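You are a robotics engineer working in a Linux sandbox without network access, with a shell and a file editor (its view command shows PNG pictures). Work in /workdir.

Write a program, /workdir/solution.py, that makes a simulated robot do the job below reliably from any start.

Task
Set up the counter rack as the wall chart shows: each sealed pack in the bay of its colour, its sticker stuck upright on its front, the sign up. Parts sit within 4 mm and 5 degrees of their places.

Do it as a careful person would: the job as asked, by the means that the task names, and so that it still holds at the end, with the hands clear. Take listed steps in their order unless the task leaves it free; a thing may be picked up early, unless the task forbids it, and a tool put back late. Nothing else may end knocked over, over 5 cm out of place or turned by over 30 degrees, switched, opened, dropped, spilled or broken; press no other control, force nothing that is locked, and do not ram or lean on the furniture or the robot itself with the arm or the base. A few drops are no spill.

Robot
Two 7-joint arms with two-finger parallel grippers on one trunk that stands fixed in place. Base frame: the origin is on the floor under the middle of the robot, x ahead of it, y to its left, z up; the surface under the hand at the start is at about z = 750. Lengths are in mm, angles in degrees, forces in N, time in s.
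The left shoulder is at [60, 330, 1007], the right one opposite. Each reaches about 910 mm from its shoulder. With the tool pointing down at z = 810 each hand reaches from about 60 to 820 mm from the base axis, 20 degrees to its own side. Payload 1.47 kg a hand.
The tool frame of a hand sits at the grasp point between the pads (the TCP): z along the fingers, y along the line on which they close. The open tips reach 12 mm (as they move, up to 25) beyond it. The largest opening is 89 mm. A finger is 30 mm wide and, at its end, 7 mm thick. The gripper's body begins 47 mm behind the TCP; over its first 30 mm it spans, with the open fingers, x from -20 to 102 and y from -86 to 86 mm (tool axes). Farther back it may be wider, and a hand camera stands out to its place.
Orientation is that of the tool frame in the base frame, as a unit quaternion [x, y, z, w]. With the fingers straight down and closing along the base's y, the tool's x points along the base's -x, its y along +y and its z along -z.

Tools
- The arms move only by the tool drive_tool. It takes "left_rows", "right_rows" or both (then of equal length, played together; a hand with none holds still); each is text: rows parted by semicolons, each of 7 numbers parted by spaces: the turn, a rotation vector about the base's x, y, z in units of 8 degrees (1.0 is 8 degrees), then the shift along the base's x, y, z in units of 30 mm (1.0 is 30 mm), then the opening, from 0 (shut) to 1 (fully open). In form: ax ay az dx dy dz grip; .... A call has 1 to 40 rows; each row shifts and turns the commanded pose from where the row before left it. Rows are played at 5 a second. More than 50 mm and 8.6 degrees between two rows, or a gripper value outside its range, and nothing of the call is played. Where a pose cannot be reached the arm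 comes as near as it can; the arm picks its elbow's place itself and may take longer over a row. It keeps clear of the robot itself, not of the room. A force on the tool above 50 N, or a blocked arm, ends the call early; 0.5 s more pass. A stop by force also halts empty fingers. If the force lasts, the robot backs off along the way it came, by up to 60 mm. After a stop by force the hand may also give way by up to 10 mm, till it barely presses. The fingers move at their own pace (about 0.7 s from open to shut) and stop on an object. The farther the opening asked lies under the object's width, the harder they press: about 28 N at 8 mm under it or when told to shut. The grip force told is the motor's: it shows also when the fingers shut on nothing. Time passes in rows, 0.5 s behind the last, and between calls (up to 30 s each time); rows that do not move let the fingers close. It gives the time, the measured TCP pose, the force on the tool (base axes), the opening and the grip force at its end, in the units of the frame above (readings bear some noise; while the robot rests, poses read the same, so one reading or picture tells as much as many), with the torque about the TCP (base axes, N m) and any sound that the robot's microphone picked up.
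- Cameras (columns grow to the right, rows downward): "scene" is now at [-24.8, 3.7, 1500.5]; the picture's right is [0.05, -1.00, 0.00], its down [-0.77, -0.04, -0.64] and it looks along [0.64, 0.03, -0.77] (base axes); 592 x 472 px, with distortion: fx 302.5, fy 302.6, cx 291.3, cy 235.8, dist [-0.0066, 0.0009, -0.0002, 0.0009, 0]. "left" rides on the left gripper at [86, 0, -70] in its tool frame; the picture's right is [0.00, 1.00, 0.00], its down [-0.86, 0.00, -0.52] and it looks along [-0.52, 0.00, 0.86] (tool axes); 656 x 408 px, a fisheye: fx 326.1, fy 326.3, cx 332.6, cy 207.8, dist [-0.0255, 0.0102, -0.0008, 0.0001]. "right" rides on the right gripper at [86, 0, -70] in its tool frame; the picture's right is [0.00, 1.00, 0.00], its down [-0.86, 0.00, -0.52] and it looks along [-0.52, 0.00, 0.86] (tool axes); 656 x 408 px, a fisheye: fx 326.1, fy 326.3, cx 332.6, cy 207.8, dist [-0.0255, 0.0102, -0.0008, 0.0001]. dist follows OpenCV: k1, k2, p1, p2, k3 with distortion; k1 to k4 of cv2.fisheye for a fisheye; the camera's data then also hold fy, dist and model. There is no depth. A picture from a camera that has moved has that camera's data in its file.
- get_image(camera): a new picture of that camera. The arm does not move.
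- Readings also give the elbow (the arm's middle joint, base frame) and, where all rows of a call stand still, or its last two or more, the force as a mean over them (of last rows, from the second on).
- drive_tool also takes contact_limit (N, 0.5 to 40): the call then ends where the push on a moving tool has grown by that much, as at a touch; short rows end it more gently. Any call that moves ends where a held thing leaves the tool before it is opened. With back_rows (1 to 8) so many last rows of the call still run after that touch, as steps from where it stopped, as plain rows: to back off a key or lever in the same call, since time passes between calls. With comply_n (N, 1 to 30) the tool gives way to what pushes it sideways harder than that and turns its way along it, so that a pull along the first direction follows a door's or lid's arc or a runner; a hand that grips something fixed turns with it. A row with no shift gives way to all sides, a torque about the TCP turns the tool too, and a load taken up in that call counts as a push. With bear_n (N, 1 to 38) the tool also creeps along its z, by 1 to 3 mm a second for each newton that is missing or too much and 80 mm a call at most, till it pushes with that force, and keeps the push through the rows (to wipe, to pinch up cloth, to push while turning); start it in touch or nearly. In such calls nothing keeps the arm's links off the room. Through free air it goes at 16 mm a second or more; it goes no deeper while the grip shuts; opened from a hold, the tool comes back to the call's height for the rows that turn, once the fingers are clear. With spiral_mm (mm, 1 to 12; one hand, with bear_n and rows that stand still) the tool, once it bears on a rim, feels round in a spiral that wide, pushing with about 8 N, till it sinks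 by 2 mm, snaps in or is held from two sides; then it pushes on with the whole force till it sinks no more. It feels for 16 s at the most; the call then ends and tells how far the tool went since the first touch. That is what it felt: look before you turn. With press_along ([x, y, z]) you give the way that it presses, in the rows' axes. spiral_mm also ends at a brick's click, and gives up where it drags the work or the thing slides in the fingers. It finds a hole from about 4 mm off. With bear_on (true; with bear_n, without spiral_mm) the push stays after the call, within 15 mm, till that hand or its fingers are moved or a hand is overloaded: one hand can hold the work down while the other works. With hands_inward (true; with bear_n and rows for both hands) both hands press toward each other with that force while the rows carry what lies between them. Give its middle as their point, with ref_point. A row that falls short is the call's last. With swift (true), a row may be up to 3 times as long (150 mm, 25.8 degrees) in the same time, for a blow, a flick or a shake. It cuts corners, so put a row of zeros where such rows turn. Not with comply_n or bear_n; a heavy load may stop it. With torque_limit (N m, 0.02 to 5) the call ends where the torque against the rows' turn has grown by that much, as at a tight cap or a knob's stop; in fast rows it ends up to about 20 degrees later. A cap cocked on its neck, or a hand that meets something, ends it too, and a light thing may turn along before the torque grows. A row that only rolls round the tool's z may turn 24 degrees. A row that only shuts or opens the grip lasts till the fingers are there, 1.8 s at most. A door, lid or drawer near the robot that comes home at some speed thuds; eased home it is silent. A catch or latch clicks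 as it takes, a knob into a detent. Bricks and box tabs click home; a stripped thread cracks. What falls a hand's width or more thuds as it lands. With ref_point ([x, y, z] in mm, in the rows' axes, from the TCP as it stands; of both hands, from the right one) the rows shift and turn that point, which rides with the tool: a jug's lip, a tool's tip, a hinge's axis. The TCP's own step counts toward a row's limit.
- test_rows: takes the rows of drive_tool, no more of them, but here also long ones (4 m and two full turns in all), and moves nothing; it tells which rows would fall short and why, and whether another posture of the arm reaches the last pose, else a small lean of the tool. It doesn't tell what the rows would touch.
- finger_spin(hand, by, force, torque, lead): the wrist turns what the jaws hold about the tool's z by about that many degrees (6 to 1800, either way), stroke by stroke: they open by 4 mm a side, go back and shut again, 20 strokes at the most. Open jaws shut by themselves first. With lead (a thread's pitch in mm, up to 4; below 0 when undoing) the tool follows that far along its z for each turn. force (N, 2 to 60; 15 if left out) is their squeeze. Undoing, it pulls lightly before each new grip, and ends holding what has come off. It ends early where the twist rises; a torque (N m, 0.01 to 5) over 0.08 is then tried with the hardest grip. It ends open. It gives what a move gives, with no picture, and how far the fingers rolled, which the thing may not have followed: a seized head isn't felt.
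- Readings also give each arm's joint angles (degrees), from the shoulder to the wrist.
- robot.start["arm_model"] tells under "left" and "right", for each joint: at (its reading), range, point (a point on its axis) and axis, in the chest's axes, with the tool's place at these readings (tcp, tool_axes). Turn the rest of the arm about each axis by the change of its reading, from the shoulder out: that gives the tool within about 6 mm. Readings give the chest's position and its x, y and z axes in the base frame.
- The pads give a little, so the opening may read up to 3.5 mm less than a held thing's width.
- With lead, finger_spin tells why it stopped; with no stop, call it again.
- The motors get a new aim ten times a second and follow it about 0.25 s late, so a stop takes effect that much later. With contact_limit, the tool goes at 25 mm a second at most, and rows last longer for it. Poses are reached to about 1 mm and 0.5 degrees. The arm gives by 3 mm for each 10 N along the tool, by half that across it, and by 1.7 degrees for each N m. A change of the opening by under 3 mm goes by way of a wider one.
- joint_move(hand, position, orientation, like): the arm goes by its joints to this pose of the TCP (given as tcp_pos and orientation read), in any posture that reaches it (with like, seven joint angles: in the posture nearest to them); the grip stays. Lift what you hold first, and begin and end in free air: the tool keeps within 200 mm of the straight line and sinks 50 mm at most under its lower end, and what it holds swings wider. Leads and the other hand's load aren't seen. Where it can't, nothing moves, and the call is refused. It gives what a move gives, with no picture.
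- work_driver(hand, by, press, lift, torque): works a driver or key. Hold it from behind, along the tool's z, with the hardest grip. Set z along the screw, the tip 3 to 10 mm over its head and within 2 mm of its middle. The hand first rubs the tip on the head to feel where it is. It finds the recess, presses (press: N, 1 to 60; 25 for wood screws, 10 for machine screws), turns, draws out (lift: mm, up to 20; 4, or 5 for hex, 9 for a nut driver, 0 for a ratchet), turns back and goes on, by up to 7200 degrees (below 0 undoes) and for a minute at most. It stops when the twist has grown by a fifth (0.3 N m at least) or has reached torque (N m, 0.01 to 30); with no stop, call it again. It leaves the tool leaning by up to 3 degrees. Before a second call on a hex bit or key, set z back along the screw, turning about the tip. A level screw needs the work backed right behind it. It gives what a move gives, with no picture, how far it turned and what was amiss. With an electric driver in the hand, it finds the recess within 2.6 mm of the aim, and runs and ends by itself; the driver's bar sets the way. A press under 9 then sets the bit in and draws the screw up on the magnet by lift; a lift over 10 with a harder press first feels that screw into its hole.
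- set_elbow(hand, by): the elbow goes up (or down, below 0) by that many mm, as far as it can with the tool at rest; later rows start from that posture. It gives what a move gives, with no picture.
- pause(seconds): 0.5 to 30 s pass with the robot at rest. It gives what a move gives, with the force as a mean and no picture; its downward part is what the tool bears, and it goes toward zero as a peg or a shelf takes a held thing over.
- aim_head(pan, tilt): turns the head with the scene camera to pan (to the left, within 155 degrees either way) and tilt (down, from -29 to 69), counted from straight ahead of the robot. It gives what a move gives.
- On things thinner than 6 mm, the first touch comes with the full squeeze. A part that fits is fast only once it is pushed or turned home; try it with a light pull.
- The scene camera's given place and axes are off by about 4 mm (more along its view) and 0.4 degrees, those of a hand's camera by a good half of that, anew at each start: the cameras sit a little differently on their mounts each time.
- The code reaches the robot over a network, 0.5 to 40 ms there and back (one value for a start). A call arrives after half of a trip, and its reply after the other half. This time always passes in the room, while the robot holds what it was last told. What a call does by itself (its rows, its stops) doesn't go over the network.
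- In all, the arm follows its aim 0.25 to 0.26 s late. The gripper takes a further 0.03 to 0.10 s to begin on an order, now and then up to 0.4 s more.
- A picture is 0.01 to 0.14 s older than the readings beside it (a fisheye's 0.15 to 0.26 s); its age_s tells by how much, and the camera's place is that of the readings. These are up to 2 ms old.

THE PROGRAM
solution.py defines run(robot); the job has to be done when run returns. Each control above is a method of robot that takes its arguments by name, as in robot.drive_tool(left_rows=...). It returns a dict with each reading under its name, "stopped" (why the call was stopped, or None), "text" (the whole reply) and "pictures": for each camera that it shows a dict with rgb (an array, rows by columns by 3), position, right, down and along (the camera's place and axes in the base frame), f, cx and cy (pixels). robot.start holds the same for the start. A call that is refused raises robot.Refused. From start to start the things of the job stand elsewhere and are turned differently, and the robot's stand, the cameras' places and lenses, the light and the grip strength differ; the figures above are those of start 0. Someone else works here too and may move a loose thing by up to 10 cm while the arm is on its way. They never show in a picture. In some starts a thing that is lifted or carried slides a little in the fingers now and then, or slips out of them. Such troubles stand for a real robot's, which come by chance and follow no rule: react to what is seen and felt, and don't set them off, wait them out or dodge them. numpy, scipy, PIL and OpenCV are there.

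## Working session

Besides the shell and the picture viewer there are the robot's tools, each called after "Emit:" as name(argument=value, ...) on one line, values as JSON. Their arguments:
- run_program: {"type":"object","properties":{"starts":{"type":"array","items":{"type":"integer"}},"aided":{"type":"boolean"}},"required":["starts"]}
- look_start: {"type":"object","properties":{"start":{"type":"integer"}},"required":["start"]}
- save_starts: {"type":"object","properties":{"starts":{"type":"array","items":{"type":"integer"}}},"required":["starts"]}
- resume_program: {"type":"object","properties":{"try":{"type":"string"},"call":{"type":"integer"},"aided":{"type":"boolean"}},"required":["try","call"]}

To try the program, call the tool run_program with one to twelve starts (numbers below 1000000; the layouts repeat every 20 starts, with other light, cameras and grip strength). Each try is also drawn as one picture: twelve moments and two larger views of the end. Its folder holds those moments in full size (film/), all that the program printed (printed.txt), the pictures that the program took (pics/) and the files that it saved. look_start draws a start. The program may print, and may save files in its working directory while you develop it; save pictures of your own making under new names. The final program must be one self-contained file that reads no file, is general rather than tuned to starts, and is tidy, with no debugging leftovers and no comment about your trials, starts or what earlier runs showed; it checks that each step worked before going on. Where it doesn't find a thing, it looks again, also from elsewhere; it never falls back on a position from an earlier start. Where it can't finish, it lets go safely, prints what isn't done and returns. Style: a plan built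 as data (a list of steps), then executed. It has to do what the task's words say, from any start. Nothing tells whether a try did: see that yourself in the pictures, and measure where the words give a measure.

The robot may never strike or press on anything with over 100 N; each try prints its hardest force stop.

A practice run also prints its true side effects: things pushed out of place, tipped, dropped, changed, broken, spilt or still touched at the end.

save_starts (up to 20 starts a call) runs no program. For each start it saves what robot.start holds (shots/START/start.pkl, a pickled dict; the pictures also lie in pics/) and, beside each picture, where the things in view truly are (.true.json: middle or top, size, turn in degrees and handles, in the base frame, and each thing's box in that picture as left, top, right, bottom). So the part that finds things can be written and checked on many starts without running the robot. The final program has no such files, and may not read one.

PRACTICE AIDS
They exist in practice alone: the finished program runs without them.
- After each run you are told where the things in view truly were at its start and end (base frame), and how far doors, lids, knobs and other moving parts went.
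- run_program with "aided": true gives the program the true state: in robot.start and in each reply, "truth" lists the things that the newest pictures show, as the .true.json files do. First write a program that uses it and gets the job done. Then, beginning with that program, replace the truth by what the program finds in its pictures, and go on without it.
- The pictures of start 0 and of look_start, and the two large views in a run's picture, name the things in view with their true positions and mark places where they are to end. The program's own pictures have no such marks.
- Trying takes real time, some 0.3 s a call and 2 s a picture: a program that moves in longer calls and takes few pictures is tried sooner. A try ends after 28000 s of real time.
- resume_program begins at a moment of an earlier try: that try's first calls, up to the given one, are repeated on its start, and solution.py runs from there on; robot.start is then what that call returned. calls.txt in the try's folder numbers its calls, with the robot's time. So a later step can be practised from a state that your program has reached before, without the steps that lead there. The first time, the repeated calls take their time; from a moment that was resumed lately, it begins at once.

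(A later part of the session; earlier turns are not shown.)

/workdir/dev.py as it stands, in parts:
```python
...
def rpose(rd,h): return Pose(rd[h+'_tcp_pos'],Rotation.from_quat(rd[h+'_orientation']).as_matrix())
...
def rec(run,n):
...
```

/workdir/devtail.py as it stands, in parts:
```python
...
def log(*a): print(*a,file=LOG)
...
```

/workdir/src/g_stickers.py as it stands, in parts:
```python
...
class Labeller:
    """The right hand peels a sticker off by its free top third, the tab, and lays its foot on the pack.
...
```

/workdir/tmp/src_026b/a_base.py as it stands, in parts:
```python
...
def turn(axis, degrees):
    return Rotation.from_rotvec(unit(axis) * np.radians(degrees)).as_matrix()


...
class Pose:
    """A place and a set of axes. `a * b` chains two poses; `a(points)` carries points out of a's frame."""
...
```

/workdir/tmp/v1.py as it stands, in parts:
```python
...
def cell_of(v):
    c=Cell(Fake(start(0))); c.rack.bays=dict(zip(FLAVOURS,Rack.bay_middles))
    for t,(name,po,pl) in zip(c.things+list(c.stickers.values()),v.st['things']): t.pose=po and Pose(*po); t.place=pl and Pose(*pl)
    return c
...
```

```bash
cd /workdir; sed -n '219,224p' runs/028_start46/calls.txt | cut -c1-250; grep -A9 "#339 " runs/028_start43/log.txt | grep -E "refit|feel" | cut -c1-185;  grep -E "refit sign|feel" runs/028_start43/log.txt | tail -5 | cut -c1-185; cat > tmp/c3.py <<'EOF'
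__name__='x'; exec(open('tmp/v1.py').read())
import re
# pinch pose against the true sticker, per peel
for d in sorted(glob.glob('runs/02[78]_start*')):
    run=d[5:]; L=open(d+'/log.txt').read().split('\n'); out=[]
    for i,l in enumerate(L):
        if 'pic r fetch/peel/look' in l:
            n=int(l.split()[0][1:]); v=rec(run,n); c=cell_of(v); lab=Labeller(c)
            name=[x for x in L[:i] if x.startswith('E liner')][-1].split()[2]
            st=[s for s in c.stickers.values() if s.flavour.name==name][0]
            goal=st.pose*lab.TAB*Pose(0.7*Z,turn(X,30))*lab.pinch*Pose(-45*Z)
            p=rpose(v.rd,'right'); out.append('%s%s'%((p.p-goal.p).round(1),'j' if 'joint' in L[i-2] else ''))
    print(run[4:],*out)
EOF
./py tmp/c3.py
```

```text
219 424.7 s drive_tool
220 425.7 s pause
221 425.7 s get_image
222 428.4 s drive_tool
223 429.7 s drive_tool
224 431.8 s drive_tool
E refit sign fit 0.84 moved [-13.1   0.9  -5.2] [-0.1 -0.9 -0.1] err [-12.7   0.5  -1.5] y-0.4 t1/1 was [ 0.5 -0.4  3.4] y-0.3 t0/1
  #343 drive r install/insert/feel [578   6 986] F [-0.8, -1.2, -1.3] w 23.2  
E refit sign fit 0.95 moved [14.5 -0.4  0.7] [-0.1  0.1 -0.1] err [ 1.2  0.7 -0.5] y-0.5 t0/0 was [-13.3   1.1  -1.2] y-0.4 t0/0
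  #348 drive r install/insert/feel [578  20 959] F [0.0, -0.6, 0.8] w 23.2  
E refit sign fit 0.86 moved [-0.5  0.7 -1.6] [-0.1 -0.1  0.3] err [ 2.   0.9 -1.6] y-0.0 t0/0 was [ 2.4  0.2 -0. ] y-0.3 t0/0
start41 [ 0.7 -0.3 -0.1] [-2.1 -1.9 -1.7]j [-0.3 -0.3  3.2]j [-0.4  1.1  1.3]j
start49 [-1.6 -0.8 -0.5] [0.5 2.6 0.7] [1.1 1.2 1. ] [1.1 1.4 0.2]
start52
start55 [ 0.9 -0.4 -0. ]j [ 0.4  0.3 -0.1]j [-0.9  0.1  0.2]j [-0.5 -0.3 -1.7]j
start42 [ 0.3  0.7 -1.1]j [-0.6  0.6  0.6]j [ 2.3 -1.5 -0.8]j [-0.8  0.7  0. ]j
start43 [-2.   0.8  0.4]j [ 0.5 -0.9  0.2]j [-0.3 -1.  -0.5]j [-1.1  0.7 -0.3]j
start44 [-0.4  1.8 -0.6]j [ 0.9  0.5 -0.3]j [ 0.5 -0.5 -0.8]j [ 0.5 -0.3 -1.1]j
start46 [-0.2 -0.7 -0.3] [-2.2 -1.9 -0.1] [-2.4 -3.5  1.2] [-4.9 -4.2  2.1] [-1.4 -0.1  0.6]
start47 [ 0.7 -0.4  1.2] [-2.2  1.1 -0.2] [ 1.1 -0.2  1.3] [0.5 1.4 3. ]
start48 [-0.8  1.1  0.6]j [ 0.8 -1.4  1.4]j [1.1 0.6 0.7]j [ 1.8 -0.9  1. ]j
start50 [-0.6 -0.2  0.8]j [-0.9  2.2  1.5]j [1.3 0.  0.3]j [-0.3  1.5  0.9]j
start51 [-0.8 -0.3 -0. ] [-0.1  0.2 -0.5]j [-0.5 -0.2  0.6]j [-0.9 -0.1  1.2]j
start52 [ 0.1 -0.6 -0. ] [-0.7  2.1  0.4] [-1.   3.3  0.8] [-0.9  1.3  3.3]
start53 [-0.1 -0.9 -0.9]j [-1.2  0.3 -0.8]j [ 0.2 -0.8  0.2]j [-0.7 -0.1 -0. ]j
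```

```bash
cd /workdir && ls && wc -l src/*.py && cat src/a_base.py src/b_hand.py
```

```text
__pycache__
crop.py
dev.py
devtail.py
devtail_old.py
e1.py
e2.py
e3.py
ed.py
kin.py
lib.py
mk.sh
mont.py
pics
py
runs
shots
solution.py
src
start0
tmp
vis.py
x1.py
x10.py
x11.py
x12.py
x13.py
x14.py
x2.py
x3.py
x4.py
x5.py
x6.py
x7.py
x8.py
x9.py
x_common.py
xa.py
  264 src/a_base.py
  137 src/b_hand.py
  298 src/c_things.py
  161 src/d_control.py
  194 src/e_cell.py
  262 src/f_parts.py
  152 src/g_stickers.py
   65 src/z_run.py
 1533 total
import copy
import itertools
from collections import namedtuple
from functools import cached_property

import cv2
import numpy as np
from scipy import ndimage
from scipy.spatial import ConvexHull
from scipy.spatial.transform import Rotation

# ---------------------------------------------------------------- geometry (mm, degrees)

X, Y, Z = np.eye(3)
TABLE = 750.0


def unit(v):
    v = np.asarray(v, float)
    return v / np.linalg.norm(v)


def turn(axis, degrees):
    return Rotation.from_rotvec(unit(axis) * np.radians(degrees)).as_matrix()


def rotvec(matrix):
    return Rotation.from_matrix(matrix).as_rotvec(degrees=True)


def angle_between(a, b):
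    return np.degrees(np.arccos(np.clip(unit(a) @ unit(b), -1, 1)))


def axes_from(z, y):
    """The right-handed axes with this z, and with a y as near to the given one as can be."""
    z = unit(z)
    y = unit(y - z * (np.asarray(y) @ z))
    return np.column_stack([np.cross(y, z), y, z])


class Pose:
    """A place and a set of axes. `a * b` chains two poses; `a(points)` carries points out of a's frame."""

    def __init__(self, p=(0, 0, 0), R=np.eye(3)):
        self.p, self.R = np.array(p, float), np.array(R, float)

    def __mul__(self, other):
        return Pose(self(other.p), self.R @ other.R)

    def __call__(self, points):
        return np.asarray(points, float) @ self.R.T + self.p

    def inverse(self):
        return Pose(-self.R.T @ self.p, self.R.T)

    def shifted(self, by):
        return Pose(self.p + by, self.R)

    def nudged(self, by):
        """Shifted by by[:3] and turned by the rotation vector by[3:], both in its own axes."""
        return self * Pose(by[:3], Rotation.from_rotvec(by[3:], degrees=True).as_matrix())

    def toward(self, other, share):
        """That share of the straight way to another pose."""
        spin = Rotation.from_rotvec(share * rotvec(other.R @ self.R.T), degrees=True)
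        return Pose(self.p + share * (other.p - self.p), spin.as_matrix() @ self.R)

    def gap(self, other):
        """Distance and angle to another pose."""
        return np.linalg.norm(self.p - other.p), np.linalg.norm(rotvec(self.R.T @ other.R))

    x = property(lambda self: self.R[:, 0])
    y = property(lambda self: self.R[:, 1])
    z = property(lambda self: self.R[:, 2])


def flat(x, y, z, yaw):
    return Pose((x, y, z), turn(Z, yaw))


def grid(xs, ys, zs):
    return np.stack(np.meshgrid(xs, ys, zs), -1).reshape(-1, 3).astype(float)


def between(poses, step, swing):
    """The poses on the straight ways from each of these to the next, at most `step` and `swing` apart."""
    way = []
    for start, end in zip(poses, poses[1:]):
        count = int(np.ceil(max(1, *np.divide(start.gap(end), (step, swing))) - 1e-6))
        way += [start.toward(end, k / count) for k in range(1, count + 1)]
    return way


def thinned(path, most):
    """At most so many of the poses, evenly spread, with the first and the last."""
    return [path[k] for k in np.linspace(0, len(path) - 1, min(most, len(path))).round().astype(int)]


# ---------------------------------------------------------------- cameras

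GREY = 128.0


def tint_of(rgb):
    """Brightness, red against green, and yellow against blue, on a log scale: a shadow changes only the first."""
    level = np.log((np.asarray(rgb, np.float32) + 10) / (GREY + 10))
    return np.stack([level.mean(-1), level[..., 0] - level[..., 1], level[..., :2].mean(-1) - level[..., 2]], -1)


class View:
    """A picture with its lens and its camera's pose (x right, y down, z along the view).

    Its colours are scaled so that the table's colour, as this camera shows it, becomes a neutral grey."""

    def __init__(self, picture, mount_error=Pose(), table_colour=GREY):
        u, _, vt = np.linalg.svd(np.column_stack([picture[k] for k in ("right", "down", "along")]))
        self.pose = Pose(picture["position"], u @ vt) * mount_error
        self.rgb = (picture["rgb"] * (GREY / np.asarray(table_colour))).astype(np.float32)
        self.focal = np.array([picture["f"], picture.get("fy", picture["f"])])
        self.centre = np.array([picture["cx"], picture["cy"]])
        self.dist = np.asarray(picture.get("dist", np.zeros(5)), float)
        self.fisheye = picture.get("model") == "fisheye"
        rows, columns = np.indices(self.rgb.shape[:2])
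        off_centre = np.hypot(columns - self.centre[0], rows - self.centre[1]) / self.focal[0]
        self.clear = (off_centre < (1.04 if self.fisheye else np.inf)).astype(np.uint8)

    @cached_property
    def tint(self):
        return tint_of(cv2.GaussianBlur(self.rgb, (0, 0), 1.0))

    def _bend(self, angle):
        return np.polyval([*self.dist[3::-1], 1], angle * angle)

    def project(self, points):
        q = (np.asarray(points, float) - self.pose.p) @ self.pose.R
        if self.fisheye:
            radius = np.hypot(q[..., 0], q[..., 1]) + 1e-9
            angle = np.arctan2(radius, q[..., 2])
            xy = q[..., :2] * (angle * self._bend(angle) / radius)[..., None]
        else:
            xy = q[..., :2] / np.maximum(q[..., 2:], 1e-3)
            r2 = np.minimum((xy * xy).sum(-1, keepdims=True), 4)
            xy = xy * (1 + r2 * (self.dist[0] + r2 * self.dist[1]))
        return self.centre + self.focal * xy

    def sample(self, image, pixels, mode=cv2.INTER_LINEAR):
        pixels = np.asarray(pixels, np.float32)
        shape = pixels.shape[:-1]
        sheet = pixels.reshape(-1, shape[-1], 2)
        return cv2.remap(image, sheet, None, mode).reshape(shape + image.shape[2:])

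    def sees(self, pixels):
        return self.sample(self.clear, pixels, cv2.INTER_NEAREST) > 0

    def without(self, solids):
        """This view with all that these solids cover blanked out."""
        view = copy.copy(self)
        view.clear = self.clear.copy()
        for solid in solids:
            points = solid.skin(10)
            ahead = points - self.pose.p
            points = points[ahead @ self.pose.z > 0.35 * np.linalg.norm(ahead, axis=1)]
            if len(points) > 2:
                outline = cv2.convexHull(np.round(self.project(points)).astype(np.int32))
                cv2.polylines(cv2.fillConvexPoly(view.clear, outline, 0), [outline], True, 0, 3)
        return view

    def table_colour(self):
        """The table is the bluest thing that covers much of the work area."""
        pixels = self.project(grid(np.arange(450, 760, 8), np.arange(-450, 260, 8), TABLE))
        colours = self.sample(self.rgb, pixels)[self.sees(pixels)]
        colours = colours[colours.min(1) > 0.5 * np.median(colours)]
        blueness = colours[:, 2] / colours[:, :2].mean(1)
        low, high = np.percentile(blueness, (45, 85))
        return np.median(colours[(blueness >= low) & (blueness <= high)], axis=0)


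# ---------------------------------------------------------------- fitting models to edges

class Edges:
    """Short straight pieces of a model's edges, each with the colour step expected across it."""

    def __init__(self, lines, piece=10.0):
        """lines: (start, end, direction to the outside, colour step from the outside to the inside)."""
        rows = []
        for start, end, outward, step in lines:
            start, end = np.asarray(start, float), np.asarray(end, float)
            count = max(1, round(np.linalg.norm(end - start) / piece))
            half = (end - start) / (2 * count)
            rows += [(start + (2 * i + 1) * half, half, unit(outward), unit(step)) for i in range(count)]
        self.middle, self.half, self.outward, self.step = (np.array(c) for c in zip(*rows))


def match_edges(view, pose, edges, reach, weakest):
    """Seeks each piece up to `reach` pixels to either side. Gives its pixel, its normal, and if it was seen and found."""
    along = np.linspace(-0.8, 0.8, 5)[:, None]
    pixels = view.project(pose(edges.middle[:, None] + edges.half[:, None] * along))
    normal = (pixels[:, -1] - pixels[:, 0]) @ [[0, 1], [-1, 0]]
    normal /= np.linalg.norm(normal, axis=1, keepdims=True) + 1e-9
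    outward = view.project(pose(edges.middle + edges.outward)) - pixels[:, 2]
    normal *= np.where((normal * outward).sum(1) < 0, -1, 1)[:, None]
    offsets = np.arange(-reach - 2, reach + 2.1, 0.5)
    strips = pixels[:, :, None] + normal[:, None, None] * offsets[:, None]
    profile = np.einsum("npoc,nc->no", view.sample(view.rgb, strips), edges.step) / len(along)
    slope = -2 * ndimage.gaussian_filter1d(profile, 1.6, axis=1, order=1, mode="nearest")
    clear = ndimage.minimum_filter1d(view.sees(strips).all(1), 9, axis=1)
    peak = (slope >= np.roll(slope, 1, 1)) & (slope >= np.roll(slope, -1, 1)) & clear & (abs(offsets) <= reach)
    score = np.where(peak, slope, 0) / (1 + (offsets / reach) ** 2)
    best = np.clip(score.argmax(1), 1, len(offsets) - 2)
    before, top, after = (slope[np.arange(len(best)), best + k] for k in (-1, 0, 1))
    shift = offsets[best] + 0.25 * np.clip((after - before) / (2 * top - before - after + 1e-9), -1, 1)
    found = (score.max(1) > 0) & (top > weakest)
    return pixels[:, 2] + normal * shift[:, None], normal, clear[:, len(offsets) // 2], found


def at_least_usual(shown):
    """How much each pose shows, for taking means: a pose gains nothing by showing more or less than the others."""
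    return np.maximum(shown, np.median(shown, axis=0))


def edge_support(view, poses, edges, depth):
    """For each pose, how well the colours `depth` mm to both sides of the edges show the expected steps, from -1 to 1."""
    points = np.stack([edges.middle - depth * edges.outward, edges.middle + depth * edges.outward])
    pixels = view.project(np.array([pose(points) for pose in poses]))
    colours = view.sample(view.rgb, pixels)
    steps = np.tanh(np.einsum("pnc,nc->pn", colours[:, 0] - colours[:, 1], edges.step) / 20)
    seen = view.sees(pixels).all(1)
    return (steps * seen).sum(1) / (at_least_usual(seen.sum(1)) + 1)


def fit_edges(views, edges_for, pose, freedom, reaches=(8, 5, 3, 2), weakest=2.5, roughness=0.0):
    """Moves `pose` till the model's edges lie on the pictures'.

    edges_for(view, pose) gives the edges that this view can show; freedom is how far the pose may be
    off along and about each of its own axes. Reaches and misses count in pixels or, where that is more,
    in the model's roughness (mm). Gives the pose and the share of seen pieces that agree."""
    freedom = np.asarray(freedom, float)
    free = np.flatnonzero(freedom)
    change = np.zeros(6)
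    for reach in reaches:
        now = pose.nudged(change)
        matches, seen = [], 0
        for view in views:
            edges = edges_for(view, now)
            grain = max(1, roughness * view.focal[0] / np.median(np.linalg.norm(now(edges.middle) - view.pose.p, axis=1)))
            pixel, normal, visible, found = match_edges(view, now, edges, round(reach * grain), weakest)
            matches.append((view, edges.middle[found], pixel[found], normal[found] / grain))
            seen += (visible | found).sum()

        def misses(by):
            moved = pose.nudged(by)
            return np.concatenate([((v.project(moved(m)) - px) * n).sum(1) for v, m, px, n in matches])

        if len(misses(change)) < 4:
            return now, 0.0
        slopes = np.column_stack([(misses(change + 0.1 * np.eye(6)[k]) - misses(change)) / 0.1 for k in free])
        for width in (reach, reach / 2, reach / 4, reach / 4):
            miss = misses(change)
            weighted = slopes.T / (1 + (miss / width) ** 2)
            prior = 1 / freedom[free] ** 2
            change[free] -= np.linalg.solve(weighted @ slopes + np.diag(prior), weighted @ miss + prior * change[free])
    return pose.nudged(change), (abs(misses(change)) < 1.2).sum() / max(seen, 8)


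# ---------------------------------------------------------------- solids and the room between them

class Box:
    def __init__(self, pose, low, high):
        self.pose = pose * Pose(np.add(low, high) / 2)
        self.half = np.abs(np.subtract(high, low)) / 2

    def carried(self, pose):
        return Box(pose * self.pose, -self.half, self.half)

    def distance(self, points):
        """How far points lie outside (above 0) or inside (below 0)."""
        beyond = np.abs((points - self.pose.p) @ self.pose.R) - self.half
        return np.linalg.norm(np.maximum(beyond, 0), axis=-1) + np.minimum(beyond.max(-1), 0)

    def skin(self, spacing):
        """Points all over its faces."""
        steps = [np.linspace(-h, h, int(np.ceil(2 * h / spacing)) + 1) for h in self.half]
        points = grid(*steps)
        return self.pose(points[(np.abs(points) > self.half - 1e-6).any(1)])

    def outline(self, eye, step):
        """The lines of its outline as seen from the eye, for `Edges`."""
        eye, axes, lines = self.pose.inverse()(eye), np.eye(3), []
        for along in range(3):
            for first, second in ((1, 1), (1, -1), (-1, 1), (-1, -1)):
                normals = first * axes[along - 1], second * axes[along - 2]
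                facing = [eye @ normal > self.half @ abs(normal) for normal in normals]
                if facing[0] != facing[1]:
                    middle, reach = self.half * sum(normals), (self.half[along] - 2) * axes[along]
                    lines.append((self.pose(middle - reach), self.pose(middle + reach), self.pose.R @ sum(normals), step))
        return lines


class Drum:
    """An upright cylinder that stands on the origin of its pose."""

    def __init__(self, pose, radius, height):
        self.pose, self.radius, self.height = pose, radius, height

    def carried(self, pose):
        return Drum(pose * self.pose, self.radius, self.height)

    def distance(self, points):
        points = points - self.pose.p
        beyond = np.stack([np.hypot(points[:, 0], points[:, 1]) - self.radius, points[:, 2] - self.height], -1)
        return np.linalg.norm(np.maximum(beyond, 0), axis=-1) + np.minimum(beyond.max(-1), 0)

    def skin(self, spacing):
        return self.pose(np.vstack([ring(self.radius, z, int(7 * self.radius / spacing)) for z in (0, self.height)]))


def ring(radius, z, count):
    angles = np.linspace(0, 2 * np.pi, count, endpoint=False)
    return np.column_stack([radius * np.cos(angles), radius * np.sin(angles), np.full(count, z)])


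def rod(start, end, width, depth):
    """A box from start to end; its width lies as near to x as can be."""
    length = np.linalg.norm(np.subtract(end, start))
    return Box(Pose(start, axes_from(np.subtract(end, start), X)), (-depth / 2, -width / 2, 0), (depth / 2, width / 2, length))


def room(points, solids):
    """The least distance from the points to the solids."""
    return min((solid.distance(points).min() for solid in solids), default=np.inf)


# ---------------------------------------------------------------- the hand's shape

MOUNT = Pose((85.5, 0, -70), axes_from((-0.5167, 0, 0.8562), (-0.8562, 0, -0.5167)))
FULL_OPENING = 89.0
DARKER = (-1, -1, -1)


def tip_reach(opening):
    """How far the fingertips stand beyond the TCP; they swing on links of 55 mm."""
    return np.sqrt(55 ** 2 - (35.5 - (FULL_OPENING - opening) / 2) ** 2) - 30


def finger_solids(opening):
    y, z = opening / 2, tip_reach(opening)
    return [Box(Pose(), (-15, side * y, z - back), (15, side * (y + thick), z - short))
            for side in (1, -1) for short, back, thick in ((0, 11, 7), (11, 42, 12))]


def body_solids(opening):
    """All of the hand but the fingers: knuckles, palm, camera and wrist."""
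    y, z = opening / 2, tip_reach(opening)
    wide, back = np.interp(opening, (0, 64, 89), (55, 74, 82)), np.interp(opening, (0, 64, 89), (42, 56, 67))
    knuckles = [rod((0, side * (y + 10), z - 40), (0, side * wide, 3 - back), 18, 17) for side in (1, -1)]
    return knuckles + [Box(Pose(), (-9, -wide, -back - 10), (9, wide, -back)), Box(Pose(), (-24, -49, -150), (32, 49, -47)),
                       Box(Pose(), (-55, -20, -120), (-24, 20, -80)), Box(MOUNT, (-13, -13, -22), (13, 13, 6)),
                       rod((32, 0, -122), (80, 0, -88), 12, 12), Box(Pose(), (-42, -45, -260), (42, 45, -150))]


def hand_solids(opening):
    return finger_solids(opening) + body_solids(opening)


def skin_of(solids, spacing=12):
    return np.vstack([solid.skin(spacing) for solid in solids])


def leaning_grasp(tip, toward, lean, width):
    """The tool with its fingertips at `tip`, leaning from the vertical toward a direction, its camera on the upper side."""
    z = turn(np.cross(Z, toward), lean) @ -Z
    return Pose(tip - tip_reach(width) * z, axes_from(z, np.cross(Z, toward)))


def viewpoint(target, along, distance):
    """The tool's pose from which its camera looks along a direction at the target, from under the fingers."""
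    along = unit(along)
    return Pose(target - distance * along, axes_from(along, Z)) * MOUNT.inverse()


def finger_edges(opening):
    y, z = opening / 2, tip_reach(opening)
    lines = []
    for side in (np.array([1, 1, 1]), np.array([1, -1, 1])):
        lines += [(side * (-15, y + 0.15, z - 24), side * (-15, y + 0.15, z - 4), -side * Y, DARKER),
                  (side * (-11, y + 1, z), side * (11, y + 1, z), -side * Y, DARKER),
                  (side * (15, y + 3, z - 2.3), side * (15, y + 6, z - 2.3), Z, DARKER),
                  (side * (15, y + 7.1, z - 14), side * (15, y + 7.1, z - 3), side * Y, DARKER),
                  (side * (15, y + 8, z - 36), side * (15, y + 8, z - 21), side * Y, DARKER)]
    return Edges(lines, 3.5)


def mount_error_from(picture, opening):
    """Where the camera truly sits against its given place, judged by the fingers' outline; and how well that fits."""
    view = View(picture)
    view.pose, view.rgb = Pose(), 30 * np.log(view.rgb + 25)
    edges = finger_edges(opening)
    tool, quality = fit_edges([view], lambda *_: edges, MOUNT.inverse(), (5, 5, 5, 0, 0, 0), (14, 10, 5, 3, 2))
    return MOUNT.inverse() * tool.inverse(), quality
```

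```bash
cd /workdir && cat src/c_things.py src/d_control.py
```

```text
# ---------------------------------------------------------------- finding things by their colours

TABLE_TOP, WOOD, NAVY = (120, 120, 120), (98, 71, 40), (38, 49, 52)
LINER, WHITE = (141, 137, 97), (158, 155, 133)
BRIGHTER = (1, 1, 1)


def colour_step(outside, inside):
    """The step between two colours, less the part of it that a shadow on the outside would make as well."""
    return np.subtract(inside, outside) * 0.15 + inside - unit(outside) * (unit(outside) @ inside)


class Pattern:
    """Groups of points on and around a thing, each group with the colour expected there. The first is the thing's own."""

    def __init__(self, *groups):
        self.points = np.vstack([points for points, _ in groups])
        index = np.concatenate([[k] * len(points) for k, (points, _) in enumerate(groups)])
        self.tint = tint_of([colour for _, colour in groups])[index]
        self.spread = (0.35, 0.06, 0.11) + np.abs(self.tint) * (0, 0.12, 0.15)
        self.shares = np.eye(len(groups))[index] / np.bincount(index)

    def likeness(self, views, points):
        """From 0 to 1, for each set of its points in the base frame. What no view shows counts as poor."""
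        alike, shown = 0.05, 0.15
        for view in views:
            pixels = view.project(points)
            seen = view.sees(pixels)
            miss = view.sample(view.tint, pixels) - self.tint
            weight = seen * self.shares.sum(1) + 1e-9
            miss[..., 0] -= np.clip(np.average(miss[..., 0], -1, weight), -0.8, 0.5)[..., None]
            alike = alike + (np.exp(-0.5 * ((miss / self.spread) ** 2).sum(-1)) * seen) @ self.shares
            shown = shown + seen @ self.shares
        return np.exp(np.log(alike / shown).mean(-1))

    def stands_out(self, view, points):
        """For each set of its points, how much more of the thing's own colour shows on the thing than around it."""
        pixels = view.project(points)
        seen = view.sees(pixels)
        miss = (view.sample(view.tint, pixels) - self.tint[0]) / self.spread[0] * (0.4, 0.8, 0.6)
        alike = (np.exp(-0.5 * (miss ** 2).sum(-1)) * seen) @ self.shares / (at_least_usual(seen @ self.shares) + 0.05)
        return alike[:, 0] - alike[:, 1:].mean(1)

    def rate(self, views, places, height):
        """The likeness at each place (x, y, yaw) on the table."""
        scores = []
        for batch in np.array_split(places, len(places) // 4000 + 1):
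            xy = (batch[:, :1] + 1j * batch[:, 1:2]) + np.exp(1j * np.radians(batch[:, 2:])) * (self.points @ (1, 1j, 0))
            scores.append(self.likeness(views, np.stack(np.broadcast_arrays(xy.real, xy.imag, height + self.points[:, 2]), -1)))
        return np.concatenate(scores)

    def search(self, views, area, height, spacing, yaws):
        """The likeliest poses within the area (low x, low y, high x, high y), best first, each with its likeness."""
        key = self.points[0]
        spots = grid(np.arange(area[0], area[2], spacing), np.arange(area[1], area[3], spacing), height + key[2])
        miss = np.full(len(spots), np.inf)
        for view in views:
            pixels = view.project(spots[:, None])
            off = np.linalg.norm((view.sample(view.tint, pixels)[:, 0] - self.tint[0]) / self.spread[0] * (0.6, 1, 1), axis=1)
            miss = np.where(view.sees(pixels)[:, 0], np.minimum(miss, off), miss)
        spots = spots[np.argsort(miss)[:min(1200, max(1, (miss < 1.8).sum()))]]
        places = np.vstack([(spots - turn(Z, yaw) @ key) * (1, 1, 0) + (0, 0, yaw) for yaw in yaws])
        scores, found = self.rate(views, places, height), []
        for _ in range(8):
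            place = places[scores.argmax()]
            scores[np.linalg.norm(places[:, :2] - place[:2], axis=1) < 6 * spacing] = 0
            for size in (4, 4, 2, 2, 1, 1):
                around = place + size * grid(*[(0, -1, 1)] * 3) * (1, 1, 0.7)
                rated = self.rate(views, around, height)
                place = around[rated.argmax()]
            found.append((rated.max(), flat(*place[:2], height, place[2])))
        return sorted(found, key=lambda item: -item[0])


def border(x, y, z, count):
    """Points around a rectangle; x and y are its two bounds each."""
    return np.vstack([grid(np.linspace(*x, count[0] + 2)[1:-1], y, z), grid(x, np.linspace(*y, count[1] + 2)[1:-1], z)])


def rectangle(frame, x, y, step):
    """The lines around a rectangle in the xy plane of the frame, for `Edges`."""
    lines = [((x[0] + 2, y[k], 0), (x[1] - 2, y[k], 0), side * Y) for k, side in enumerate((-1, 1))]
    lines += [((x[k], y[0] + 2, 0), (x[k], y[1] - 2, 0), side * X) for k, side in enumerate((-1, 1))]
    return [(frame(start), frame(end), frame.R @ outward, step) for start, end, outward in lines]


def circle(centre, radius, count, step):
    """The lines around a level circle, for `Edges`."""
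    return [(centre + point - np.cross(point, Z) * 3 / count, centre + point + np.cross(point, Z) * 3 / count, point, step)
            for point in ring(radius, 0, count)]


# ---------------------------------------------------------------- the things of the job

WORK_AREA = (270, -640, 860, 640)
DOWN = axes_from(-Z, Y)

# A flavour's colour in print, its biscuits' colour, and the colour step into the top of a biscuit.
Flavour = namedtuple("Flavour", "name ink filling hue")
FLAVOURS = (Flavour("tart", (70, 43, 25), (58, 51, 42), (-1, -0.4, 1.1)), Flavour("pillow", (146, 118, 32), (96, 83, 53), (1, 0.5, -1.4)),
            Flavour("berry", (147, 76, 81), (114, 69, 71), (1, -1.3, 0.3)), Flavour("matcha", (60, 92, 36), (88, 116, 55), (-0.5, 1.3, -0.8)))


class Thing:
    """Something that stands or lies on the table. Subclasses give its shape, colour pattern and edges."""
    height, spacing, yaws = 0.0, 5, range(0, 360, 10)
    least_likeness, least_fit, piece, roughness, weakest = 0.42, 0.5, 10.0, 0.6, 2.5
    draggable = None  # the fingertips' pose on it while it is dragged
    play = None  # along and about which of its axes it can be seen to slide in the fingers
    pose, place = None, None  # in the base frame, and in the rack's once it sits there

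    def solids(self):
        return [solid.carried(self.pose) for solid in self.shape] if self.pose else []

    def edges(self, view, pose):
        return Edges(self.lines(pose.inverse()(view.pose.p)), self.piece)

    def fit(self, views, pose, freedom=(8, 8, 0, 0, 0, 5), **options):
        """The pose near the given one that suits the edges in the views, and how well it does."""
        return fit_edges(views, self.edges, pose, freedom, weakest=self.weakest, roughness=self.roughness, **options)

    def shown(self, views):
        """The share of it that the best of the views would show."""
        return max(view.sees(view.project(self.pose(self.pattern.points))).mean() for view in views)

    def likeness(self, views, pose):
        return self.pattern.likeness(views, pose(self.pattern.points)[None])[0]

    def judge(self, views, pose):
        """The pose near the given one that suits the views best, and its merit: 0 where they don't show it, else up to 1."""
        pose, fit = self.confirm(views, pose)
        merit = fit * self.likeness(views, pose)
        return pose, merit if fit > self.least_fit and merit > 0.2 else 0

    def sightings(self, views, area):
        """The poses within the area that look like such a thing, the likeliest first, each with its merit."""
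        for likeness, pose in self.pattern.search(views, area, TABLE + self.height, self.spacing, self.yaws):
            if likeness > self.least_likeness:
                yield self.judge(views, pose)

    def confirm(self, views, pose):
        return self.fit(views, pose)


class Rack(Thing):
    """x runs along it to the right, y to its back. The backrest's frame has y up the slope and z out of it."""
    name, spacing, yaws, piece = "rack", 10, range(-150, -29, 6), 12.0
    backrest = Pose((0, 21.2, 91.3), turn(X, 60))
    fascia = Pose((0, -55.6, 22), turn(X, 90))
    bay_middles = (-120, -40, 40, 120)
    shape = [Box(Pose(), (-164, -59, 0), (164, 59, 12)), Box(backrest, (-164, -89, -5), (164, 0, 0)),
             Box(backrest, (-164, -89, 0), (164, -61, 35)), Box(Pose(), (-164, -56, 0), (164, -50, 31))]
    pattern = Pattern((backrest(grid((0, -80, 80, -156, 156), (-10, -30, -50), 0)), WOOD),
                      (grid(np.linspace(-156, 156, 12), -47, 38), WOOD),
                      (np.vstack([backrest(grid((-174, 174), (-10, -30, -50), 0)), grid((-150, -90, -30, 30, 90, 150), -72, 0)]), TABLE_TOP))

    def __init__(self):
        self.bays = {}

    def read_bays(self, views):
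        """The middle of the bay of each flavour's colour; nothing where the colours can't be told apart."""
        misses = np.zeros((4, 4))
        for bay, middle in enumerate(self.bay_middles):
            points = (self.pose * self.backrest)(grid(middle + np.array([-12, 0, 12]), (-42, -30, -18), 0))
            for index, flavour in enumerate(FLAVOURS):
                misses[index, bay] = -Pattern((points, flavour.ink)).likeness(views, points[None])[0]
        bays = {flavour: self.bay_middles[bay] for flavour, bay in zip(FLAVOURS, misses.argmin(1))}
        return bays if len(set(bays.values())) == 4 else {}

    def lines(self, eye):
        wood = colour_step(TABLE_TOP, WOOD)
        lines = [line for line in Box(self.backrest, (-163.4, -50, -4.5), (163.4, 0, 0)).outline(eye, wood)
                 if line[2] @ self.backrest.y > -0.1 and line[2][0] * eye[0] < 170]
        if eye[1] < -60:
            lines.append(((-160, -59.3, 3.4), (160, -59.3, 3.4), -Y - Z, wood))
        elif eye[1] < 0.18 * eye[2] - 61:
            lines.append(((-160, -59, 12), (160, -59, 12), -Y, wood))
        for flavour, middle in self.bays.items():
            step = colour_step(WOOD, flavour.ink) if flavour.name != "tart" else (-1, -1, -0.5)
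            lines += rectangle(self.backrest, (middle - 22, middle + 22), (-54.5, -4.5), step)
            if eye[1] < -54.5 - 0.3 * eye[2]:
                lines += rectangle(self.fascia, (middle - 30, middle + 30), (-8.4, 8.4), step)
        return lines

    def seat(self, flavour):
        """The place of a pack that sits in its bay."""
        return self.backrest * Pose((self.bays[flavour], -27.8, 13))


class Pack(Thing):
    """y runs to its sealed end, z out of its front."""
    height, yaws, least_fit, roughness, weakest = 13.0, range(0, 360, 12), 0.4, 0.9, 1.2
    shape = [Box(Pose(), (-28, -57, -13), (28, 34, 13)), Box(Pose(), (-28, 34, -6), (28, 57, 6))]
    draggable, play, seal = Pose((0, -15, 13), DOWN), (0, 1, 1, 1, 0, 0), 45.5

    def __init__(self, flavour):
        self.flavour, self.name = flavour, f"{flavour.name} pack"
        if flavour.name == "tart":
            biscuits, filling = [(4.9, 4.1, 12.2), (-4.9, -34.5, 12.2)], ring(10, 0, 12)
            self.tops = [line for centre in biscuits for line in circle(centre, 15.2, 24, flavour.hue)]
        elif flavour.name == "pillow":
            biscuits, filling = grid((-17, 0, 17), np.arange(-46, 19, 16), 8), ring(3, 0, 2)
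            self.tops = [line for centre in biscuits for line in rectangle(Pose(centre), (-7, 7), (-6.8, 6.8), flavour.hue)]
        else:
            biscuits, filling = grid((-13, 13), (-39.6, -13.6, 12.4), 9.2), ring(7, 0, 4)
            self.tops = [line for centre in biscuits for line in circle(centre, 11.5, 12, flavour.hue)]
        self.pattern = Pattern((np.vstack([centre + filling for centre in biscuits]), flavour.filling),
                               (border((-34, 34), (-62, 33), 0, (4, 6)), TABLE_TOP))

    def lines(self, eye):
        return self.tops

    def seal_contrast(self, views, pose):
        """How much more yellow than the film on both sides of it the seal's line is; a little where that isn't seen."""
        contrasts = [0.007]
        for view in views:
            pixels = view.project(pose(grid(np.linspace(-22, 22, 12), self.seal + np.arange(-8, 9), 1)).reshape(17, 12, 3))
            level, seen = view.sample(view.tint, pixels)[..., 2], view.sees(pixels).all(0)
            if seen.sum() > 5:
                ridge = level[4:-4] - np.maximum(level[:-8], level[8:])
                contrasts += [np.clip(ridge[:, seen], -0.03, 0.1).mean(1).max()] * 3
        return np.mean(contrasts)

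    def confirm(self, views, pose):
        both = [self.fit(views, at) for at in (pose, pose * flat(0, -29, 0, 180))]
        return max(both, key=lambda found: self.seal_contrast(views, found[0]))


class Post(Thing):
    """x runs along it."""
    name, height, yaws, play = "post", 7.0, range(0, 180, 4), (0, 0, 1, 0, 1, 0)
    shape, draggable = [Box(Pose(), (-85, -7, -7), (85, 7, 7))], Pose(7 * Z, axes_from(-Z, X))
    pattern = Pattern((grid((0, *np.linspace(-78, 78, 14)), 0, 4), WOOD), (grid(np.linspace(-70, 70, 8), (-19, 19), 0), TABLE_TOP),
                      (grid((-95, 95), (-3, 3), 0), TABLE_TOP))

    def lines(self, eye):
        step = colour_step(TABLE_TOP, WOOD)
        sides = [line for line in Box(Pose(), (-80, -7, -7), (80, 7, 7)).outline(eye, step) if not line[2][0]]
        facing, ends = Z if abs(eye[2]) > abs(eye[1]) else Y, []
        for side in (1, -1):
            corners = [side * x * X + depth * facing for x, half in ((85, 4.5), (80.5, 7)) for depth in (half, -half)]
            corner = max(corners, key=lambda point: side * (point - eye)[0] / abs((point - eye) @ facing))
            ends += [(corner - 4 * np.cross(X, facing), corner + 4 * np.cross(X, facing), side * X, step)] * 4
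        return sides + ends


class Sign(Thing):
    """x runs along it, z up."""
    name, height, spacing, yaws, play = "sign", 26.0, 7, range(0, 180, 4), (1, 0, 1, 0, 1, 0)
    shape = [Box(Pose(), (-131.5, -11.5, -26), (131.5, 11.5, 26))]
    pattern = Pattern((grid((0, *np.linspace(-124, 124, 14)), (0, -7, 7), 26), NAVY), (border((-150, 150), (-40, 40), 0, (8, 2)), TABLE_TOP))

    def lines(self, eye):
        return self.shape[0].outline(eye, (-1, -0.6, -0.5))


class Stand(Thing):
    """Its origin lies under the middle of the row of stickers, which lie in the xy plane of the liner's frame."""
    name, spacing, yaws = "sticker stand", 6, range(-170, -9, 5)
    liner = Pose(55 * Z, turn(X, 60))
    shape = [Box(liner, (-102, -46, -6), (102, 6, 0)), Box(Pose(), (-102, -29, 0), (102, 29, 12))]
    pattern = Pattern((liner(grid((0, *np.linspace(-94, 94, 12)), (-30, -38), 0)), LINER), (liner(grid((-98, -50, 0, 50, 98), (-15, 0), 0)), LINER),
                      (liner(grid((-112, 112), (-35, -20, -5), 0)), TABLE_TOP))

    def lines(self, eye):
        bottom, top, *sides = rectangle(self.liner, (-101.5, 101.5), (-44, 6), colour_step(TABLE_TOP, LINER))
        return [(*bottom[:3], BRIGHTER)] + sides * 2


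class Sticker(Thing):
    """x runs to the right of its print, y up, z out of its face."""
    shape, piece = [Box(Pose(), (-20, -22, -1), (20, 22, 1))], 8.0

    def __init__(self, flavour):
        self.flavour, self.name, self.on_liner = flavour, f"{flavour.name} sticker", True
        self.pattern = Pattern((grid(np.linspace(-16, 16, 5), (0, 3), 0), flavour.ink), (grid(np.linspace(-14, 14, 5), (-7, -16.5), 0), WHITE))

    def lines(self, eye):
        lines = rectangle(Pose(), (-17.6, 17.6), (-18.6, -4.8), np.subtract(WHITE, self.flavour.ink))
        if self.on_liner:
            lines += rectangle(Pose(), (-20, 20), (-22, 22), np.subtract(self.flavour.ink, LINER))
        return lines

    def seek(self, views, poses):
        """The likeliest of the poses, and its likeness."""
        scores = self.pattern.likeness(views, np.array([pose(self.pattern.points) for pose in poses]))
        return poses[scores.argmax()], scores.max()


class Bowl(Thing):
    name, spacing, yaws, least_likeness = "bowl", 10, (0,), 0.5
    shape = [Drum(Pose(), 76, 68)]
    pattern = Pattern((np.vstack([(0, 0, 68), ring(40, 68, 8), ring(68, 68, 20)]), WHITE), (ring(90, 68, 20), TABLE_TOP))

    def lines(self, eye):
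        return circle(68 * Z, 75, 36, np.subtract(WHITE, TABLE_TOP))


# ---------------------------------------------------------------- moving the arms

class Trouble(Exception):
    """A step can't go on as planned."""


class Kinematics:
    def __init__(self, start, side):
        model = start["arm_model"][side]
        chest = Pose(start["chest position"], np.transpose(start["chest axes"]))
        self.home, self.limits = np.array(model["at"]), np.array(model["range"])
        self.points = chest(model["point"])
        self.axes = np.array([unit(chest.R @ axis) for axis in model["axis"]])
        self.tool = chest * Pose(model["tcp"], np.transpose(model["tool_axes"]))

    def forward(self, joints):
        """The tool's pose, a point on each joint's axis, and the axes."""
        turns = Rotation.from_rotvec(self.axes * (joints - self.home)[:, None], degrees=True).as_matrix()
        R, p, points, axes = np.eye(3), np.zeros(3), [], []
        for step, point, axis in zip(turns, self.points, self.axes):
            points.append(R @ point + p)
            axes.append(R @ axis)
            R, p = R @ step, points[-1] - R @ step @ point
        return Pose(p, R) * self.tool, np.array(points), np.array(axes)

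    def inverse(self, goal, joints):
        """The joint angles near the given ones that reach the goal, or None. A shift of 300 mm counts as a radian."""
        for _ in range(25):
            tool, points, axes = self.forward(joints)
            miss = np.r_[(goal.p - tool.p) / 300, np.radians(rotvec(goal.R @ tool.R.T))]
            if np.linalg.norm(miss) < 0.004:
                return joints
            jacobian = np.vstack([np.cross(axes, tool.p - points).T / 300, axes.T])
            step = np.degrees(jacobian.T @ np.linalg.solve(jacobian @ jacobian.T + 1e-3 * np.eye(6), miss))
            joints = np.clip(joints + step * min(1, 30 / abs(step).max()), self.limits[:, 0] + 2, self.limits[:, 1] - 2)
        return None

    def strain(self, joints):
        """Grows near the joints' limits, with a stretched arm or wrist, and with a low elbow or wrist."""
        play = np.minimum(joints - self.limits[:, 0], self.limits[:, 1] - joints)
        elbow, wrist = self.forward(joints)[1][3:5, 2] - TABLE
        lacks = np.r_[20 - play, 0.7 * (60 - joints[3]), 0.7 * (20 - abs(joints[5])), (350 - elbow) / 5, (190 - wrist) / 2]
        return np.sum(np.maximum(0, lacks) ** 2) / 10 + abs(joints[2]) / 15

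    def follow(self, path, joints):
        """The greatest strain on the way along the path from these joint angles."""
        worst = 0
        for goal in path:
            joints = self.inverse(goal, joints)
            if joints is None:
                return np.inf
            worst = max(worst, self.strain(joints))
        return worst

    def posture(self, path):
        """The easiest joint angles for path[0] from which the rest of the path can be followed, and the strain."""
        to_goal = path[0].p - self.points[0]
        bearing = np.degrees(np.arctan2(to_goal[1], to_goal[0])) * np.sign(self.axes[0][2])
        best = None, np.inf
        for swivel in (0, 50, -50):
            for roll in (-110, 0, 110):
                joints = self.inverse(path[0], np.array([bearing + swivel, -10, -0.8 * swivel, 110, 0, 70, roll]))
                if joints is not None and self.strain(joints) < best[1] - 1:
                    strain = self.follow(path, joints)
                    best = (joints, strain) if strain < best[1] else best
        return best


class Hand:
    def __init__(self, robot, side, readings):
        self.robot, self.side, self.readings = robot, side, readings
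        self.outward = Y if side == "left" else -Y
        self.arm = Kinematics(robot.start, side)
        self.aim, self.opening = self.pose, FULL_OPENING
        self.mount_error, self.table_colour = None, GREY
        self.load, self.hold = None, None

    def _read(self, name):
        return np.array(self.readings[f"{self.side}_{name}"], float)

    pose = property(lambda self: Pose(self._read("tcp_pos"), Rotation.from_quat(self._read("orientation")).as_matrix()))
    joints = property(lambda self: self._read("joint angles"))
    width = property(lambda self: float(self._read("grip_width")))

    def solids(self):
        return [solid.carried(self.pose) for solid in hand_solids(self.width)]

    def skin(self):
        """Points all over the hand and what it holds, in the tool's frame."""
        return np.vstack([skin_of(hand_solids(self.width), 25), self.hold(skin_of(self.load.shape))])

    def _note(self, reply, goal, slack):
        self.readings.update(reply)
        if self.load:
            self.load.pose = self.pose * self.hold
        distance, angle = self.pose.gap(goal)
        on_course = not reply["stopped"] and distance < slack and angle < slack / 2
        self.aim = goal if on_course else self.pose
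        return on_course

    def _rows(self, poses):
        """The rows that lead from the pose last commanded through these poses."""
        rows = [(*rotvec(end.R @ start.R.T) / 8, *(end.p - start.p) / 30, self.opening / FULL_OPENING)
                for start, end in zip([self.aim, *poses], poses)]
        return {f"{self.side}_rows": ";".join(" ".join(f"{value:.5f}" for value in row) for row in rows)}

    def reaches(self, path):
        return "fall short" not in self.robot.test_rows(**self._rows(thinned(path, 40)))["text"]

    def drive(self, *goals, step=25.0, rest=1, **options):
        """Goes straight from goal to goal, `step` mm a row at most. Tells whether it arrived."""
        poses = between([self.aim, *goals], step, min(8.2, step / 1.5)) + [(self.aim, *goals)[-1]] * rest
        for first in range(0, len(poses), 40):
            batch = poses[first:first + 40]
            if not self._note(self.robot.drive_tool(**self._rows(batch), **options), batch[-1], 6 + step / 5):
                return False
        return True

    def move(self, *goals, **options):
        if not self.drive(*goals, **options):
            raise Trouble(f"the {self.side} hand didn't arrive ({self.readings['stopped'] or 'out of reach'})")

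    def feel(self, *goals, step=5.0):
        """Goes slowly and stops at a touch. Tells whether it arrived."""
        return self.drive(*goals, step=step, contact_limit=5)

    def press(self, direction, *goals, **options):
        """Bears lightly along the direction, while standing or on the way through the goals."""
        self.drive(*goals, step=4, rest=1 if goals else 10, bear_n=3, press_along=direction.tolist(), **options)
        self.aim = self.pose

    def grip(self, opening):
        if opening != self.opening:
            self.opening = opening
            self.drive(rest=3)

    def back_off(self, distance):
        self.move(self.aim * Pose(-distance * Z), step=10)

    def swing(self, goal, joints):
        """Goes by its joints, through free air."""
        reply = self.robot.joint_move(hand=self.side, position=goal.p.tolist(), like=joints.tolist(),
                                      orientation=Rotation.from_matrix(goal.R).as_quat().tolist())
        if not self._note(reply, goal, 8):
            raise Trouble(f"the {self.side} hand didn't arrive ({reply['stopped']})")

    def aloft(self, pose, height, joints):
        """The pose at that height at least, drawn in toward the shoulder as far as the arm needs it."""
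        pose = pose.shifted(max(0, height - pose.p[2]) * Z)
        inward = unit((self.arm.points[0] - pose.p) * (1, 1, 0))
        for by in range(0, 200, 20):
            reaching = self.arm.inverse(pose.shifted(by * inward), joints)
            if reaching is not None and reaching[3] > 45:
                return pose.shifted(by * inward), reaching
        return pose, joints

    def picture(self):
        self.readings.update(self.robot.pause(seconds=0.5))
        return self.robot.get_image(camera=self.side)["pictures"][self.side]
```

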